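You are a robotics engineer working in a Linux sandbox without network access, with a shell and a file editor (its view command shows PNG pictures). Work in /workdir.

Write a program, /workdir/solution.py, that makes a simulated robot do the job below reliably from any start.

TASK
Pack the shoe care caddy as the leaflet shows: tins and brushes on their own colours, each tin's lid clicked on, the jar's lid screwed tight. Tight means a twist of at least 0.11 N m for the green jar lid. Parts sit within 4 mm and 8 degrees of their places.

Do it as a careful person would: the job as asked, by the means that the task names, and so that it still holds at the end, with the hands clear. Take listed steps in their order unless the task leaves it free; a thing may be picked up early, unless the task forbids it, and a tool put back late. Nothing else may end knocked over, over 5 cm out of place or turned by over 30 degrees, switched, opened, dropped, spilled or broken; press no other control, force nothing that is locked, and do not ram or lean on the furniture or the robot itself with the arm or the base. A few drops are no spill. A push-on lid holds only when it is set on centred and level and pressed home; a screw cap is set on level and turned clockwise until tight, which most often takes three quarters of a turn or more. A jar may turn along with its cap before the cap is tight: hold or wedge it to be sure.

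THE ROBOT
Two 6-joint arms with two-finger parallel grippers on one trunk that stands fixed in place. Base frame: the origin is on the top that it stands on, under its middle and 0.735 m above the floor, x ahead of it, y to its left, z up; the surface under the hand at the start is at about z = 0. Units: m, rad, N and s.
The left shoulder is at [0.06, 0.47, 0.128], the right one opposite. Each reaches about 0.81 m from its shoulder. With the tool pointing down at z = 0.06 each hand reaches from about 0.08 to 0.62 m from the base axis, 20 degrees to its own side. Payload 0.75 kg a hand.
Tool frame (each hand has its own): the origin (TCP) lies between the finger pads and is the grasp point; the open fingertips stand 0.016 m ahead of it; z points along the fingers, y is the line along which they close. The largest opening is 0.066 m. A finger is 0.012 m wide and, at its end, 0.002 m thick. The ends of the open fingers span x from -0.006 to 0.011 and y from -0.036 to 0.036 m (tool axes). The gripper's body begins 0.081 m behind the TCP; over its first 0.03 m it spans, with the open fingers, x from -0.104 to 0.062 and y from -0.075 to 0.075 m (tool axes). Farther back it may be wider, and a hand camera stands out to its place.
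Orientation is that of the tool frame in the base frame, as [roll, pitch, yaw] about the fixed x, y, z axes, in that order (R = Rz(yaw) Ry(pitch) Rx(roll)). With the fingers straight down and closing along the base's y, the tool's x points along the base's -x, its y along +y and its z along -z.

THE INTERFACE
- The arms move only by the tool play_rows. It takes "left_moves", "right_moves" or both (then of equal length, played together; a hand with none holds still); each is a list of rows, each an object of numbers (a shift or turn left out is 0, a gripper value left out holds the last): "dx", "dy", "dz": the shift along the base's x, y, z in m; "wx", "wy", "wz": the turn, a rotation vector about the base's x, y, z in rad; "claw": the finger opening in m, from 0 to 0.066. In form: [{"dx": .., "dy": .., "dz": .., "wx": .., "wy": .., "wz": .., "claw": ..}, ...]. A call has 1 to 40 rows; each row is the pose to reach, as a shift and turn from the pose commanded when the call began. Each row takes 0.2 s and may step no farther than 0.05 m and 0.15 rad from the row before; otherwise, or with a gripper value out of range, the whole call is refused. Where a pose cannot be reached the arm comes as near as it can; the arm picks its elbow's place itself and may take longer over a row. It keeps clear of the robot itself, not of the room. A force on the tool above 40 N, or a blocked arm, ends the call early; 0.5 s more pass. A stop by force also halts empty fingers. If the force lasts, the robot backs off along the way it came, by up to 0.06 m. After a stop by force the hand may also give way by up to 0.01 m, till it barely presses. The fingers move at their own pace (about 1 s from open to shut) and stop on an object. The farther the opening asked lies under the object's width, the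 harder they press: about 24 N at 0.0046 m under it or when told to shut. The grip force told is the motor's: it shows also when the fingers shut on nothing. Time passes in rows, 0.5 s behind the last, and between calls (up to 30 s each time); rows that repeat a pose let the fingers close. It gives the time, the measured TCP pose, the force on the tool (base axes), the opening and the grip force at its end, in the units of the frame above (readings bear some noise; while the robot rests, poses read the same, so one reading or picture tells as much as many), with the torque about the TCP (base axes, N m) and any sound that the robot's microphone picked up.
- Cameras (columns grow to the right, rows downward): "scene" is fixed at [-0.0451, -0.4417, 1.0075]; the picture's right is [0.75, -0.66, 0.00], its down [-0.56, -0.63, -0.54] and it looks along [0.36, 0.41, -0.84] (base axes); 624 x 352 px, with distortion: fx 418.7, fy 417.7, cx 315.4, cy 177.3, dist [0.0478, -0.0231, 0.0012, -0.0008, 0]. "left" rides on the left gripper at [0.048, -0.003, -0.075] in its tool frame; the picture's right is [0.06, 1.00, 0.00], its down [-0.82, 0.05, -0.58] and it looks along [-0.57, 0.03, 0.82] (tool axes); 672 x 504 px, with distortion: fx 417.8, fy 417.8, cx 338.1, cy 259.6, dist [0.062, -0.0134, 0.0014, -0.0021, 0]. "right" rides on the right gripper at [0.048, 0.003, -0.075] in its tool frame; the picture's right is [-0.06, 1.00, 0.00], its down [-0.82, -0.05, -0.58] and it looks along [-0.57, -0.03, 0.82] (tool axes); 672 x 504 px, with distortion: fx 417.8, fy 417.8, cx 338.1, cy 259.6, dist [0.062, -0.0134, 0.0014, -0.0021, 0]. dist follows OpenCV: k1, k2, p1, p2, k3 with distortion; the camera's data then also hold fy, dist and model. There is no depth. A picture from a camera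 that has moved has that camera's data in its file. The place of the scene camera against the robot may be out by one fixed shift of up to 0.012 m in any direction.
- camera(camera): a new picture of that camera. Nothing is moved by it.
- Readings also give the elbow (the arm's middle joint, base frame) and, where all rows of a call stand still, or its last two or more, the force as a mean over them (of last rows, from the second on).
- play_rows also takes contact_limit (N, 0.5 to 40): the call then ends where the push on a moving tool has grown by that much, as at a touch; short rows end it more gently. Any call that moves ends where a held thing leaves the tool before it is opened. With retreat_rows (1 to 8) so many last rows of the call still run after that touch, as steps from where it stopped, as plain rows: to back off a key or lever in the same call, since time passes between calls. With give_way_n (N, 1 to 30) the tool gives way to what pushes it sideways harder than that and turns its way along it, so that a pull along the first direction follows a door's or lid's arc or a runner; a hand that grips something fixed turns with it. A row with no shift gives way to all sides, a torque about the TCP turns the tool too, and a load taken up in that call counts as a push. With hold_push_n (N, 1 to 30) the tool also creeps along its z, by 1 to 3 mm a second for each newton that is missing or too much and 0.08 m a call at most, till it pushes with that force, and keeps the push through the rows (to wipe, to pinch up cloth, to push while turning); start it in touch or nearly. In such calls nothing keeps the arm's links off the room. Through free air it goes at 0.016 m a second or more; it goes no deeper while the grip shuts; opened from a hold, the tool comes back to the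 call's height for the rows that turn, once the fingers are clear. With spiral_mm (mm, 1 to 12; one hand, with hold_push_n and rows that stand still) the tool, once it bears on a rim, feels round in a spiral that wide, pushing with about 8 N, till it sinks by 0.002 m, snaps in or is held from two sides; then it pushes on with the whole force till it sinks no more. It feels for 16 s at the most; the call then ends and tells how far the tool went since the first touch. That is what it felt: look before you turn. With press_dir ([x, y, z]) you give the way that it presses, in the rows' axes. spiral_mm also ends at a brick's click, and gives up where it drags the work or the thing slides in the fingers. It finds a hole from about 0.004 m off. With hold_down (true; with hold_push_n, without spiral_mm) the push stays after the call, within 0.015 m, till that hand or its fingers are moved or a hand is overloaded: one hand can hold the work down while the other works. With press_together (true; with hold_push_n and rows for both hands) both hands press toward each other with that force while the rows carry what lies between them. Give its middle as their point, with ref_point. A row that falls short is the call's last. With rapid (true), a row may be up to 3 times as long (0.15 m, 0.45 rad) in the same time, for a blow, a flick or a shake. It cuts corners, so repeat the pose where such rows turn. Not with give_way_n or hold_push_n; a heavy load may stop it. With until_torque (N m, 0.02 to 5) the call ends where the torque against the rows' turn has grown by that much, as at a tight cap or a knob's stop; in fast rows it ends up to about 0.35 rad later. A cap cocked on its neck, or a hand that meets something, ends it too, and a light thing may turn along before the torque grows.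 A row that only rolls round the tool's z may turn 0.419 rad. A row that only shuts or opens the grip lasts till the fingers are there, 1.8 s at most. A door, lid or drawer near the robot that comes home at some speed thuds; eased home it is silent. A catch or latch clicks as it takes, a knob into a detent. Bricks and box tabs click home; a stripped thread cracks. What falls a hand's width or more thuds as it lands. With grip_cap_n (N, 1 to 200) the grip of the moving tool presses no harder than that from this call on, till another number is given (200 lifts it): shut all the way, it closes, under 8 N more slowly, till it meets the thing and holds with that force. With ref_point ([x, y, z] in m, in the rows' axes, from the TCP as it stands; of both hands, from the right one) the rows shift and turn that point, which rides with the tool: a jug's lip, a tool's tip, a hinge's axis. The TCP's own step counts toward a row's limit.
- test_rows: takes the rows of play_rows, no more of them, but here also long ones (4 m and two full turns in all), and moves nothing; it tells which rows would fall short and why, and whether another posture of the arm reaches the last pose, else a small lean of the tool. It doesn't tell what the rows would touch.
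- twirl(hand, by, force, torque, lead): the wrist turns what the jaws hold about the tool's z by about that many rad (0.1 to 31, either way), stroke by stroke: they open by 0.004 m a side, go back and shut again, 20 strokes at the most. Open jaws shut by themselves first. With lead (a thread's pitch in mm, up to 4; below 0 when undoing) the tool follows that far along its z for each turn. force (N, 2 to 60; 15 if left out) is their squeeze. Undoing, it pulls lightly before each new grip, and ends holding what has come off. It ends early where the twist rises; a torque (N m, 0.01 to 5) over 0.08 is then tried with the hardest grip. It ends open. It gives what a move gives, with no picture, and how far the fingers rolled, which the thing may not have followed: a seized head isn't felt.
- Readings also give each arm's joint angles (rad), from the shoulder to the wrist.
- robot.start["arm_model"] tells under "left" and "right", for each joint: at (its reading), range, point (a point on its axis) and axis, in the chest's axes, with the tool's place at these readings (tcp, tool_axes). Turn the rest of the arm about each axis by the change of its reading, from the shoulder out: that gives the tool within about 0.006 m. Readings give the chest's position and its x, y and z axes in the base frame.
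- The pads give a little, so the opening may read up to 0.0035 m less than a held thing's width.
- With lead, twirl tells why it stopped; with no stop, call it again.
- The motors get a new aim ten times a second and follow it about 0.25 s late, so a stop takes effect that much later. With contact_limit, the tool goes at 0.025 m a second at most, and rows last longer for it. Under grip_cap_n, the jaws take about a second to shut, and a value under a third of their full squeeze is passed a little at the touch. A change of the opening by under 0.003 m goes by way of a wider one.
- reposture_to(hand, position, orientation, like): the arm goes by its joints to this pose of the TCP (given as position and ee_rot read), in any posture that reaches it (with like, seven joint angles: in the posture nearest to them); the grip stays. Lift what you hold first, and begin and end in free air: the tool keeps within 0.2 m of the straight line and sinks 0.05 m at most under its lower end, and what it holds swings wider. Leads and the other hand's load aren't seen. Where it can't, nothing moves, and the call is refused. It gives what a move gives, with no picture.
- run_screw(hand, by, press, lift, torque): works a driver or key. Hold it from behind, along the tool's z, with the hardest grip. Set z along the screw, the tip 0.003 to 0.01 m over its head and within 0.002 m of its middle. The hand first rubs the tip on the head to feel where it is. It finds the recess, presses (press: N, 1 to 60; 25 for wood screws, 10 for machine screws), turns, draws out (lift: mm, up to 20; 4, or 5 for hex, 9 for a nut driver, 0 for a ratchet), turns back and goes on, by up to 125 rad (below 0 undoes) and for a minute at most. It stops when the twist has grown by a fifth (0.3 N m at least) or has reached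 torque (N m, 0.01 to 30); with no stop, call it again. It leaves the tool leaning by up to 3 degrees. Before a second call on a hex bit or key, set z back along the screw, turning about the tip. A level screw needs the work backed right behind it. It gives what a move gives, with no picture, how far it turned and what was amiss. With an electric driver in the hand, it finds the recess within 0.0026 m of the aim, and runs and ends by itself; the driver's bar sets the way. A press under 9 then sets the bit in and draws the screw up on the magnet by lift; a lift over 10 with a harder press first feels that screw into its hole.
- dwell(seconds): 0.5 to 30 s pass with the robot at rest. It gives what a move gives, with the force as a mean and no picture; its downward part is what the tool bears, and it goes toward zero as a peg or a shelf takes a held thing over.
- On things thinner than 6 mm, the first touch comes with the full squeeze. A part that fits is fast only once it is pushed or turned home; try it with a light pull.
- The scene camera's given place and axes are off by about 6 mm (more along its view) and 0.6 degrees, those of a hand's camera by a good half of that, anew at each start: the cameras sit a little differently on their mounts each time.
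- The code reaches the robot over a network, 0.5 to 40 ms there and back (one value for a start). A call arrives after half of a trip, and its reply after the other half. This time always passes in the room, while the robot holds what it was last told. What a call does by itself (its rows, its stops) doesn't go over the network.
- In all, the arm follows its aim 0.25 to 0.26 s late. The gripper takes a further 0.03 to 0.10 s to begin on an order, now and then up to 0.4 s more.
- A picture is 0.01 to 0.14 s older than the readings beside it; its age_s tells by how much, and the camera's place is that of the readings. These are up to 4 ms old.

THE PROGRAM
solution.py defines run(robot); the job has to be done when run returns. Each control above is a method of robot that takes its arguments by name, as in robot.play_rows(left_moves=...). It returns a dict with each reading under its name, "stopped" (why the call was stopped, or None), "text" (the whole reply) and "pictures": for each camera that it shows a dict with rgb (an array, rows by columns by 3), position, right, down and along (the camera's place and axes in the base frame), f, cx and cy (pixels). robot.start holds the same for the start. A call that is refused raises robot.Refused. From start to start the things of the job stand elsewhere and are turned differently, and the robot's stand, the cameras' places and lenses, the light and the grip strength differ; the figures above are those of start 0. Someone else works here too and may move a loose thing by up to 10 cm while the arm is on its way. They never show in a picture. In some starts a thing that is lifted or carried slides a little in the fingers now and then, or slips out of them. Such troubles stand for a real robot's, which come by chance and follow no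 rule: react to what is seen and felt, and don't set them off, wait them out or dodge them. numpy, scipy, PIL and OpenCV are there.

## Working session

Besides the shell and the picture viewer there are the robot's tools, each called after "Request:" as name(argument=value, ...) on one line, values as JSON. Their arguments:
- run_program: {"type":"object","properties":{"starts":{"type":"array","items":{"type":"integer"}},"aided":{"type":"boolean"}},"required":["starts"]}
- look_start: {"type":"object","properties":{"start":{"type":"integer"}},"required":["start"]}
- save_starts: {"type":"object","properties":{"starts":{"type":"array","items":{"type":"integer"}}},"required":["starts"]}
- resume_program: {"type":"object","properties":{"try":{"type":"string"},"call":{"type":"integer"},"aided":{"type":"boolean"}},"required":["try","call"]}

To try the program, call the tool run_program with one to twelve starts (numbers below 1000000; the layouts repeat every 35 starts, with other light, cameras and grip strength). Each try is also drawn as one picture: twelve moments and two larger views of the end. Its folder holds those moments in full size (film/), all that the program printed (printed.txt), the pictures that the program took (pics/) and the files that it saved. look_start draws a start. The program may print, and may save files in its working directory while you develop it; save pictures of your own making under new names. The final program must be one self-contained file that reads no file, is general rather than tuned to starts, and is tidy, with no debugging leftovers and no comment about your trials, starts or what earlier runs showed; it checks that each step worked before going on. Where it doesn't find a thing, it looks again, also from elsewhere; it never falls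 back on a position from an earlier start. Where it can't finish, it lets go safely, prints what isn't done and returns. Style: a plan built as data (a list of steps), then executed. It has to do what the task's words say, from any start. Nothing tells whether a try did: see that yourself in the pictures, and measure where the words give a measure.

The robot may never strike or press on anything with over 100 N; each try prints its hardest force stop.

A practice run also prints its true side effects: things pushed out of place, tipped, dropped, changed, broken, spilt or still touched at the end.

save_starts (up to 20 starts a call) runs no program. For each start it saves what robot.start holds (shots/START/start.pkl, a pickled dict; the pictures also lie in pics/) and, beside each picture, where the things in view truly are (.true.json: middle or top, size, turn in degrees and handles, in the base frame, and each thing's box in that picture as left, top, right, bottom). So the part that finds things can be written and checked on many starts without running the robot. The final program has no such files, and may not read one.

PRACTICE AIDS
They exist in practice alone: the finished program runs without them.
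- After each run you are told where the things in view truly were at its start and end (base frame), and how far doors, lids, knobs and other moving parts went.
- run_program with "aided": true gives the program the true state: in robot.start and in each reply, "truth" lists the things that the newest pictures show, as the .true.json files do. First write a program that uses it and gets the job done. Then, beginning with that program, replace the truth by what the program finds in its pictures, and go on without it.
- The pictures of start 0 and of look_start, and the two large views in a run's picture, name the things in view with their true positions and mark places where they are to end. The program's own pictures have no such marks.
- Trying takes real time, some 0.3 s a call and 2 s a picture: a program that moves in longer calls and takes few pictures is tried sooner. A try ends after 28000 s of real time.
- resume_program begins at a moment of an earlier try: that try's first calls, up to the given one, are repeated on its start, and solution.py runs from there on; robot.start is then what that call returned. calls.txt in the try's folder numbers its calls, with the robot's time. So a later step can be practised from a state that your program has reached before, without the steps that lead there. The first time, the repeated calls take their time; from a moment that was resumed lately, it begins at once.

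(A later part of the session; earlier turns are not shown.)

```bash
cd /workdir && cat src/g_cell.py src/i_job.py
```

```text
# ---------------------------------------------------------------- the work cell

# Sights for the right hand, mirrored for the left: x and y of the aim (mm), distance (m), heading and tilt (degrees).
SURVEY = [(0, 0, 0.38, 20, 30), (0, 0, 0.33, 90, 30), (0, -80, 0.3, -20, 25), (0, -50, 0.3, 50, 50),
          (-120, -100, 0.3, 130, 25), (0, -200, 0.36, -70, 25), (130, -50, 0.3, 60, 25), (-110, -400, 0.37, 0, 10),
          (170, -400, 0.36, 0, 25), (-90, -420, 0.36, -115, 30), (-200, -120, 0.34, 40, 5), (120, -370, 0.33, -60, 20)]
SWEEP = [(x, y, 0.28, heading, 20) for x, heading in ((-280, 120), (-120, -90), (60, -40), (240, 0))
         for y in (-70, -260, -450) if x < 200 or y < -100]


class Cell:
    """The two arms, what is known of the room around them, and moving and looking in it."""

    def __init__(self, robot):
        self.robot = robot
        self.arms = [Arm(robot, side) for side in ('left', 'right')]
        self.things = parts_list()
        self.tried, self.shunned, self.landmark = [], [], CADDY

    def other(self, arm):
        return self.arms[arm is self.arms[0]]

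    def furniture(self):
        feet = [arm.model.base * [1, 1, 0] for arm in self.arms]
        return [(shape, np.eye(4)) for shape in (TABLE, WALLS, LEAFLET, CADDY)] \
            + [(POLE, pose(np.mean(feet, 0) - 0.06 * X))] + [(PEDESTAL, pose(foot)) for foot in feet]

    def standing(self, without=None):
        return [(thing.shape, thing.frame) for thing in self.things if thing.frame is not None and thing is not without]

    def screens(self, without=None):
        """What may hide a thing."""
        return [(LEAFLET, np.eye(4)), (CADDY, pose(-0.5 * MM * Z))] + self.standing(without)

    def missing(self):
        return [thing for thing in self.things if thing.frame is None and all(arm.held is not thing for arm in self.arms)]

    def fog(self):
        """The room in which loose things may stand unknown: round where they were seen or, if missing, anywhere."""
        loose = [thing for thing in self.things[1:] if thing.frame is not None and not thing.packed]
        bodies = [carry(thing.frame, thing.shape.corners) for thing in loose]
        return [(HAZE, pose(np.r_[body.mean(0)[:2], np.ptp(body[:, 2]) + MAT_TOP])) for body in bodies] \
            + [(FOG, pose((thing.shape.high[2] + MAT_TOP) * Z)) for thing in self.missing()]

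    # ------------------------------------------------------------ moving

    def gaps(self, arm, q, hand, without=None, extra=(), parked=False):
        """Room left at each posture: to each body, to the other arm and to the robot's guard."""
        centres, radii = body_balls(arm, q, hand)
        other = self.other(arm)
        other_centres, other_radii = body_balls(other, other.rest if parked else other.q, hand_balls(WIDE))
        return np.c_[gaps_to(self.furniture() + self.standing(without) + list(extra), centres, radii),
                     gap_between(centres, radii, other_centres[0], other_radii), guard_gap(q, hand)]

    def escape(self, arm, q, hand, dice):
        """Short steps from a posture that gain room first and height next, picked from random ones."""
        way = [q]
        for _ in range(9):
            steps = way[-1] + 0.02 * unit(dice.normal(size=(150, 6))) / LEVERS
            merit = 4 * self.gaps(arm, steps, hand).min(1) + at(arm.tool(steps))[:, 2] - 0.02 * strain(arm, steps)
            way.append(steps[merit.argmax()])
        return way

    def detours(self, arm, start, goal):
        """Postures between two others in which the held thing hangs low, here and there."""
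        tools = arm.tool(np.linspace(start, goal, 5)[1:-1])
        tools = shifted(tools, -np.outer(foot_height(arm, tools), Z))
        shifts = np.array([[x, y, z] for x in (-0.24, -0.16, -0.08, 0) for y in (-0.07, 0, 0.07) for z in (0.06, 0.09, 0.13)])
        q = arm.solve(shifted(tools[:, None], shifts)).reshape(-1, 6)
        return q[np.isfinite(strain(arm, q))]

    def route(self, arm, goal, hand):
        """A clear way by the joints to a posture: up, across above the fog, and down; None if there is none."""
        start, dice, fog = arm.q, np.random.default_rng(0), self.fog()
        needed = np.minimum(self.gaps(arm, [start, goal], hand) - 2 * MM, 0.02)

        def clear(path, high=False):
            past = np.minimum(stride(path[:, None], np.array([start, goal])), 0.1)
            least = np.minimum((needed + 0.15 * np.maximum(past - 0.02, 0)[..., None]).min(1), margin)
            above = gaps_to(fog if high else [], *body_balls(arm, path, hand)) > 0.01
            return above.all(1) & (self.gaps(arm, path, hand) >= least).all(1)

        def ways_out(q):
            tool = arm.tool(q)
            ways = [[q], [q, q - [0, 0.2, 0, 0, 0, 0]], [q, q - [0, 0.3, 0.25, 0, 0, 0]]]
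            ways += [[q, *arm.line(tool, shifted(tool, rise * Z), 0.05)] for rise in (0.02, 0.04, 0.06, 0.08, 0.1, 0.15)]
            if margin < 0.018:
                way = self.escape(arm, q, hand, dice)
                ways += [way[:3], way[:5], way[:7], way]
            ways += [way + [end] for way in ways[::2] for end in (np.r_[q[0], arm.rest[1:]], arm.rest)]
            return [way for way in ways if np.isfinite(strain(arm, np.array(way[1:]).reshape(-1, 6))).all()
                    and clear(through([q] + way, 0.01)).all()]

        for margin in (0.018, 0.015, 0.01, 0.005):
            ups, downs = ways_out(start), ways_out(goal)
            stops = np.array([way[-1] for way in ups + downs]).reshape(-1, 6)
            if arm.held and len(detours := self.detours(arm, start, goal)):
                stops = np.vstack([stops, detours[clear(detours, True)][:60]])
            # A graph of the stops, the start and the goal, whose runs are checked only once they lie on the best way.
            efforts, checked = np.pad(effort(arm, stops[:, None], stops), (0, 2)), set()
            for index, way in enumerate(ups + downs):
                link = (-2, index) if index < len(ups) else (index, -1)
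                efforts[link] = effort(arm, np.array(way), np.array(way[1:] + way[-1:])).sum()
            direct = np.zeros(efforts.shape, bool)
            direct[:len(ups), len(ups):len(ups + downs)] = direct[-2] = direct[:, -1] = True
            while order := cheapest(efforts * (direct | (len(checked) < 400))):
                for link in set(zip(order, order[1:])) - checked:
                    across = through(stops[list(link)], 0.012)
                    checked.add(link)
                    efforts[link] *= all(clear(part, len(across) > 3).all() for part in (across[::4], across))
                if all(efforts[link] for link in zip(order, order[1:])):
                    return through([*ups[order[0]], *stops[order], *downs[order[-1] - len(ups)][::-1]], 0.03)
        return None

    def hand(self, arm, opening=None):
        """Balls round the gripper and what it holds."""
        hand, thing = hand_balls(arm.opening if opening is None else opening), arm.held
        if thing is None:
            return hand
        points = carry(arm.grip, thing.shape.edges[::len(thing.shape.edges) // 80 + 1, :3])
        return np.vstack([hand, np.c_[points, np.full(len(points), MM)]])

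    def travel(self, arm, goal, claw=None):
        path = self.route(arm, goal, self.hand(arm, max(claw or 0, arm.opening))) if np.isfinite(goal).all() else None
        if path is None:
            raise Trouble('no clear way')
        arm.drift = np.eye(4)
        stopped = arm.follow(path, claw=claw)
        if stopped:
            raise Trouble(stopped)

    def glide(self, arm, tool, step=6 * MM, **options):
        """Moves the tool along a straight line, as far as the arm reaches."""
        path = arm.line(arm.tool(), tool, step)
        path = path[np.logical_and.accumulate(np.isfinite(path).all(1))]
        stopped = len(path) and arm.follow(path, **options)
        if stopped:
            raise Trouble(stopped)

    def park(self, arm):
        if not arm.parked:
            self.travel(arm, arm.rest)

    # ------------------------------------------------------------ looking

    def vantage(self, arm, target, distance, heading, tilt):
        """A free posture from which the hand camera sees the target about as wished; None if there is none."""
        grid = np.mgrid[-9:9, -2:3, -1:3].reshape(3, -1).T
        headings, tilts = (heading + 20 * grid[:, 0]) * DEG, (tilt + 10 * grid[:, 1]) * DEG
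        ray = axes_of(arm.model.mount) @ unit([0, -0.12, 1])
        axes = tool_axes(headings, tilts - np.arctan2(-ray[0], ray[2]))
        offsets = at(arm.model.mount) + np.outer(distance + 0.04 * grid[:, 2], ray)
        q = arm.solve(pose(target - np.einsum('nij,nj->ni', axes, offsets), axes))
        cost = strain(arm, q) + grid ** 2 @ [0.25, 0.3, 0.3]
        order = np.argsort(cost)[:max(np.isfinite(cost).sum(), 1)]
        extra = self.fog() if self.missing() else []
        free = order[self.gaps(arm, np.nan_to_num(q[order]), hand_balls(WIDE), extra=extra).min(1) > 0.02]
        return q[free[0]] if len(free) and np.isfinite(cost[free[0]]) else None

    def snap(self, arm):
        """Takes a picture, and learns from the caddy in it where the camera is."""
        picture = arm.ask('camera', camera=arm.side)['pictures'][arm.side]
        expected, doubt = arm.model.expect(arm.q)
        view = View(picture, expected)
        tool = expected @ inverse(arm.model.mount)
        other = self.other(arm)
        view.block(fingers(tool, arm.opening) + (fingers(other.tool(), other.opening) if other.held else []))
        if arm.gain is None:
            arm.gain = view.first_gain()
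        view.read_colours(arm.gain)
        slopes = view.slopes(np.tile(view.rays(view.centre) * 0.3 + at(expected), (2, 1)), np.eye(2), at(expected))
        blur = np.sqrt(np.trace(slopes @ doubt @ slopes.T))
        others = self.standing() + ([(arm.held.shape, tool @ arm.grip)] if arm.held else [])
        coarse = blur > 4 and self.landmark is CADDY
        for attempt in range(4 if coarse else 1):
            frame = np.eye(4)
            if coarse:
                frame = climb(lambda frames: colour_match(view, CADDY, frames, 1500)[0], frame, doubt * (1 + attempt),
                              at(expected), 12, 200)[1]
            frame, known, share, _ = fit_edges([view], self.landmark, frame, 2 * doubt + spread(0.4 * MM, 0.002), others,
                                               at(expected), (12, 8, 8, 5, 3, 2, 2)[int(blur < 2):])
            if share > (0.75 if coarse else 0.6):
                view.eye = inverse(frame) @ expected
                arm.model.learn(arm.q, view.eye, known)
                break
        note('snap', view, share)
        view.arm = arm
        arm.drift = view.eye @ inverse(arm.model.expect(arm.q)[0])
        return view

    def touched(self):
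        """A touch may slide the caddy on its mat, so from now on the mat is no guide to it."""
        self.landmark = BARE_CADDY
        for arm in self.arms:
            arm.model.loosen()

    def look(self, arm, without=None):
        """A view with all known things but one entered; those that have plainly left their place are given up."""
        view = self.snap(arm)
        searching = not (arm.held or without)
        view.furnish(self.furniture(), searching)
        known = [thing for thing in self.things if thing.frame is not None and thing is not without]
        for thing in sorted(known, key=lambda thing: size(at(thing.frame) - at(view.eye))):
            odds, cells = colour_odds(view, thing.shape, thing.frame)
            if searching and not thing.packed and cells > 1.5e5 * thing.shape.reach ** 2 and odds < -0.8 * cells:
                thing.lose()
            else:
                view.expect(thing.shape, thing.frame)
        return view

    def visit(self, arm, *sight):
        """Takes a hand's camera to a sight (target, distance, heading, tilt); returns whether that could be done."""
        q = self.vantage(arm, *sight)
        if q is not None:
            with suppress(Trouble):
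                self.travel(arm, q, WIDE)
                return True
        return False

    def inspect(self, sights):
        """Views from these sights, each led by its arm, as far as they can be had."""
        views = []
        for arm, *sight in sights:
            self.park(self.other(arm))
            if self.visit(arm, *sight):
                views.append(self.look(arm))
        return views

    def tour(self, sights):
        return self.inspect([(arm, np.array([x, y * side, 30]) * MM, distance, heading * side, tilt)
                             for arm, side in zip(self.arms, (-1, 1)) for x, y, distance, heading, tilt in sights])

    def around(self, place, distance, turns):
        """Views of a place from several sides, by the nearer arm."""
        arm = min(self.arms, key=lambda arm: size(place - arm.model.base))
        heading = np.arctan2(*(place - arm.model.base)[1::-1]) / DEG
        return self.inspect([(arm, place, distance, heading + turn, 25) for turn in turns])

    def survey(self):
        """Gets to know both arms and their cameras' colours, and takes first views of the whole table."""
        views = self.tour(SURVEY)
        for arm in self.arms:
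            own = [view for view in views if view.arm is arm]
            if len(arm.model.sights) < 4:
                raise Trouble('the caddy is not in sight')
            arm.gain = matched_gain(own)
            for view in own:
                view.read_colours(arm.gain)
                view.furnish(self.furniture(), True)
        return views

    def roomy(self, kind, frame):
        """Whether a thing could lie so: over the table, and not inside the furniture."""
        middle = carry(frame, kind.shape.middle[None])
        heights = [shape.height(carry(inverse(place), middle))[0] for shape, place in self.furniture() if shape is not CADDY]
        return TABLE.height(middle * [1, 1, 0] - 0.01 * Z)[0] < 0 < min(heights) and middle[0, 2] > floor_at(middle[0]) - 8 * MM

    def recognise(self, views, least, count):
        """Enters the missing things that the views bear out; returns the best doubtful sighting of each kind."""
        found = [(sighting, kind) for kind in dict.fromkeys(kind for thing in self.missing() for kind in thing.guises)
                 for sighting in sightings(views, kind, self.screens(), count)]
        found += [(sighting, kind) for thing in self.missing() if thing.last_seen is not None
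                  for kind, frame in product(thing.guises, (thing.last_seen, thing.home))
                  for sighting in sightings_near(views, kind.shape, frame, self.screens())]
        doubtful = {}
        for sighting, kind in sorted(found, key=lambda entry: -entry[0].merit):
            thing = next((thing for thing in self.missing() if kind in thing.guises), None)
            odds = sum(colour_odds(view, kind.shape, sighting.frame)[0] for view in sighting.views) / (sighting.cells + 30)
            if thing is None or odds < sighting.odds - 0.4 * abs(sighting.odds) - 0.01 or not self.roomy(kind, sighting.frame):
                continue
            if sighting.merit < least:
                doubtful.setdefault(kind, sighting)
                continue
            thing.kind, thing.frame = kind, sighting.frame
            for view in views:
                view.expect(thing.shape, thing.frame)
        return [sighting for kind, sighting in doubtful.items() if any(kind in thing.guises for thing in self.missing())]

    def locate(self, wanted, views=()):
        """Looks for missing things: where they last were, then all over the table, closer at each hint."""
        views = list(views)
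        hints = [thing.last_seen for thing in wanted if thing.frame is None and thing.last_seen is not None]
        tours = [lambda: [view for hint in hints for view in self.around(at(hint) * [1, 1, 0], 0.3, (-50, 50))],
                 lambda: self.tour(SWEEP), lambda: self.tour(SURVEY)]
        for tour in tours:
            if all(thing.frame is not None for thing in wanted):
                return
            views += tour()
            self.recognise(views, 1.05, 3)
            for sighting in self.recognise(views, 0.9, 4):
                if sighting.merit > 0.4:
                    views += self.around(at(sighting.frame), 0.24, (-60, 40))
            self.recognise(views, 0.6 if tour is tours[-1] else 0.75, 6)
# ---------------------------------------------------------------- the job

POKE = pose(np.array([2.8, 0, 28.7]) * MM, tool_axes())
TIGHT = 0.11
WRIST_FRICTION = 0.05
ATTEMPTS = 5
MISHAPS = (Trouble, ValueError)  # the latter comes from a fit that has no solution
REVIEW = [(0, -60, 0.27, 25, 30), (30, -60, 0.27, 80, 35)]


class Packer(Handler):
    """The steps of the job."""

    def named(self, name):
        return next(thing for thing in self.things if thing.name == name)

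    def find(self, thing):
        self.locate([thing])
        if thing.frame is None:
            raise Trouble(thing.name + ' is not to be found')
        thing.frame = squared(thing.kind, thing.frame)
        if thing.kind is HORN and (thing.frame[:3, 1] @ (Z - X)) * (thing.place[:3, 1] @ X) > 0:
            thing.place = thing.place @ HORN.flip  # its slot takes it either way; its upper side goes toward the robot

    def move(self, thing, leg):
        arm, width, tool, stop, cost = leg
        note('LEG', thing.name, arm.side, cost, 'from', at(thing.frame) * 1e3, 'z', tool[:3, 2] * 100, 'to', 'home' if stop is None else at(stop) * 1e3)
        self.take(arm, thing, width, tool)
        self.set_down(arm, thing.entry if stop is None else stop)
        if stop is not None and (thing.kind.lows @ stop[2, :3]).max() < 0.95:
            return self.topple(arm)
        self.let_go(arm)
        if stop is None:
            self.confirm(thing)

    def confirm(self, thing):
        """Whether a thing is at home; if one close look says no, it is looked at from other sides."""
        if thing.frame is None or not self.at_home(thing):
            thing.lose()
            self.find(thing)
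        thing.packed = self.at_home(thing)
        return thing.packed

    def set_aside(self, thing):
        leg = self.first_leg(thing, aside=True)
        if leg is None:
            raise Trouble(thing.name + ' cannot be set aside')
        self.move(thing, leg)

    def make_room(self, thing):
        """Finds the fewest near things that bar the way to this one, and sets one of them aside."""
        covered = [other.under for other in self.things if other.packed]
        others = [other for other in self.things[1:] if other.frame is not None and not other.fast and other not in covered + [thing]]
        others.sort(key=lambda other: min(size(at(other.frame) - at(frame)) for frame in (thing.frame, thing.home)))
        frames, barring = {other: other.frame for other in sorted(others[:7], key=lambda other: other.packed)}, []
        for other in frames:
            other.frame = None
        freed = self.first_leg(thing) is not None
        for other in reversed(frames):
            other.frame = frames[other]
            if freed and self.first_leg(thing) is None:
                other.frame = None
                barring.append(other)
        for other in barring:
            other.frame = frames[other]
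        for other in barring:
            if self.first_leg(other, aside=True) is not None:
                return self.set_aside(other)
        thing.lose()
        raise Trouble(thing.name + ' is out of reach')

    def stranded(self, order):
        """The things that are best set aside now, as those before them will stand in the way."""
        def cost(thing, aside):
            leg = self.first_leg(thing, aside) if thing.frame is not None else None
            return np.inf if leg is None else leg[-1]

        frames, later = [thing.frame for thing in order], []
        for thing in order:
            later.append(cost(thing, False))
            thing.frame = thing.home
        for thing, frame in zip(order, frames):
            thing.frame = frame
        return [thing for thing, worst in zip(order, later) if worst > 3 and cost(thing, True) + 1 < worst]

    def place(self, thing):
        """Gets a thing to its place, by as many legs as it takes."""
        for _ in range(7):
            self.find(thing)
            thing.packed = self.at_home(thing)
            if thing.packed:
                thing.kind = thing.guises[0]
                return
            for lid in self.things:
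                if lid.under is thing and lid.rides:
                    lid.lose()
                    thing.kind = thing.guises[-1]
            leg = self.first_leg(thing)
            if leg is None:
                self.make_room(thing)
            else:
                self.move(thing, leg)
        raise Trouble(thing.name + ' does not stay in its place')

    def reach(self, lid, grip, opening, wound=False):
        """Brings the arm that suits it best to a pose at a lid, if asked with the wrist wound back."""
        options = [self.costs(arm, lid, lid.frame[None], 0.02, grip[None], np.array([opening])) for arm in self.arms]
        arm, (cost, tools) = min(zip(self.arms, options), key=lambda option: option[1][0].min())
        if not np.isfinite(cost).all():
            raise Trouble(lid.name + ' is out of reach')
        tool = tools[0, 0]
        if wound:
            tool = tool @ pose(axes=about(Z, arm.limits[5, 0] + 0.3 - arm.solve(tool)[5]))
        self.approach(arm, lid, tool, opening)
        return arm

    def click(self, lid):
        """Presses a lid home with the shut fingertips."""
        arm = self.reach(lid, POKE, 0.0)
        for force in (8, 14, 20):
            if 'snap' not in arm.sounds:
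                arm.press(force)
                note('press', force, arm.sounds)
        self.withdraw(arm, lid)
        if not lid.fast:
            lid.lose()
            lid.fast = self.confirm(lid) and lid.frame[2, 3] < lid.home[2, 3] + 0.5 * MM
        if not lid.fast:
            raise Trouble(lid.name + ' has not clicked on')

    def screw(self, lid):
        """Turns a lid clockwise, stroke by stroke, until it is down on the jar and has taken the torque twice running."""
        grips, opening = lid.kind.grips[lid.kind.usual], gape(lid.kind.widths[0], TAKING)
        torque, lid.under.guises = 0, [JAR, CLOSED_JAR]
        for _ in range(6):
            lid.frame = pose(at(lid.frame))
            arm = self.reach(lid, grips[grips[:, 2, 2].argmin()], opening, wound=True)
            arm.claw(0, grip_cap_n=12)
            before, torque = torque, arm.twist(0.6 * MM, TIGHT + 2 * WRIST_FRICTION)
            note('twisted', arm.reply['stopped'], arm.q[5], '%.3f' % torque, arm.opening * 1e3, at(arm.tool()) * 1e3)
            arm.claw(opening, grip_cap_n=200)
            lid.frame = shifted(lid.frame, -min(2 * MM, lid.frame[2, 3] - lid.home[2, 3] + THREAD) * Z)
            self.withdraw(arm, lid)
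            if not self.confirm(lid):
                break
            lid.fast = min(before, torque) > TIGHT + WRIST_FRICTION and lid.home[2, 3] - lid.frame[2, 3] > THREAD - 2 * MM
            if lid.fast:
                return print(f'The {lid.name} has taken {before:.2f} and {torque:.2f} N m.')
        raise Trouble(lid.name + ' is not tight')

    def recover(self, put_down):
        """Frees the hands after a mishap: puts down what is held, else opens and backs off."""
        for arm in self.arms:
            thing = arm.held
            if thing is not None and arm.gripping:
                put_down(arm)
            elif thing is not None:
                arm.held, thing.last_seen = None, arm.tool() @ arm.grip
                arm.claw(gape(max(arm.width, arm.opening), LEAVING))
            if self.gaps(arm, arm.q, hand_balls(arm.opening)).min() < 0.012:
                with suppress(Trouble):
                    self.glide(arm, arm.tool() @ pose(-0.03 * Z))

    def review(self):
        """Looks over the caddy; what is not seen in its place is no longer counted as packed."""
        views = self.tour(REVIEW)
        astray = [lid for lid in self.things if lid.frame is not None and size(at(lid.frame) - at(lid.home)) > 0.05]
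        covered = [lid.under for lid in self.things if lid.packed or lid not in astray and lid.kind is not JAR_LID]
        for thing in self.things:
            near = facing(views, thing.shape, thing.frame) if thing.packed and thing not in covered else []
            if near:
                seen = Sighting(near, thing.shape, thing.frame, spread(2 * MM, 0.04), self.screens(thing))
                note('review', thing, seen, thing.frame)
                thing.frame = seen.frame
                if seen.share < 0.5 or not self.at_home(thing):
                    thing.lose()

    def done(self, action, name):
        thing = self.named(name)
        return thing.packed and (action == 'place' or thing.fast)

    def due(self, action, name):
        """Whether a step is still to be done, and what it builds on is there."""
        thing = self.named(name)
        base = thing.under if action == 'place' else thing
        return not self.done(action, name) and (base is None or base.packed)

    def attempt(self, action, *arguments):
        """Does something; if that goes wrong, frees the hands again. Returns whether it worked."""
        try:
            self.tried = []
            action(*arguments)
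            return True
        except MISHAPS as trouble:
            note('TROUBLE', trouble)
            print('Setback:', trouble)
        for put_down in [self.put_away] * 5 + [self.leave_here] * 3:
            self.shunned, self.tried = self.shunned + self.tried, []
            try:
                self.recover(put_down)
                return False
            except MISHAPS as trouble:
                note('RECOVER FAILED', trouble)
                print('Setback in freeing the hands:', trouble)
        raise Trouble('a hand cannot be freed')

    def take_stock(self):
        self.locate(self.things, self.survey())

    def clear_ahead(self, order):
        for thing in self.stranded(order):
            self.attempt(self.set_aside, thing)

    def execute(self, plan):
        """Takes the first step that is due, until none is. After each setback and at the end, looks the work over."""
        if not any(self.attempt(self.take_stock) for _ in range(3)):
            raise Trouble('the table cannot be surveyed')
        note('found')
        self.attempt(self.clear_ahead, [self.named(name) for action, name in plan if action == 'place'])
        tries, reviewed = dict.fromkeys(plan, 0), False
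        while True:
            step = next((step for step in plan if self.due(*step) and tries[step] < ATTEMPTS), None)
            if step is None and reviewed:
                return
            note('STEP', *(step or ('review', '')))
            worked = step is not None and self.attempt(getattr(self, step[0]), self.named(step[1]))
            if step is not None:
                tries[step] += 0.5 if worked else 1
            reviewed = not worked
            if reviewed:
                self.attempt(self.review)


# The leaflet's steps, in its order.
PLAN = [('place', 'first dauber'), ('place', 'second dauber'), ('place', 'horn'),
        ('place', 'eraser'), ('place', 'stick'),
        ('place', 'black brush'), ('place', 'beige brush'),
        ('place', 'red tin'), ('place', 'blue tin'), ('place', 'yellow tin'),
        ('place', 'red lid'), ('click', 'red lid'),
        ('place', 'blue lid'), ('click', 'blue lid'),
        ('place', 'yellow lid'), ('click', 'yellow lid'),
        ('place', 'jar'), ('place', 'jar lid'), ('screw', 'jar lid')]


def run(robot):
    packer = Packer(robot)
    note('packer', packer)
    try:
        packer.execute(PLAN)
    except Trouble as trouble:
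        print('Stopped:', trouble)
    for arm in packer.arms:
        try:
            packer.park(arm)
        except Trouble as trouble:
            print('The', arm.side, 'arm is not parked:', trouble)
    for step in PLAN:
        if not packer.done(*step):
            print('Not done:', *step)
```

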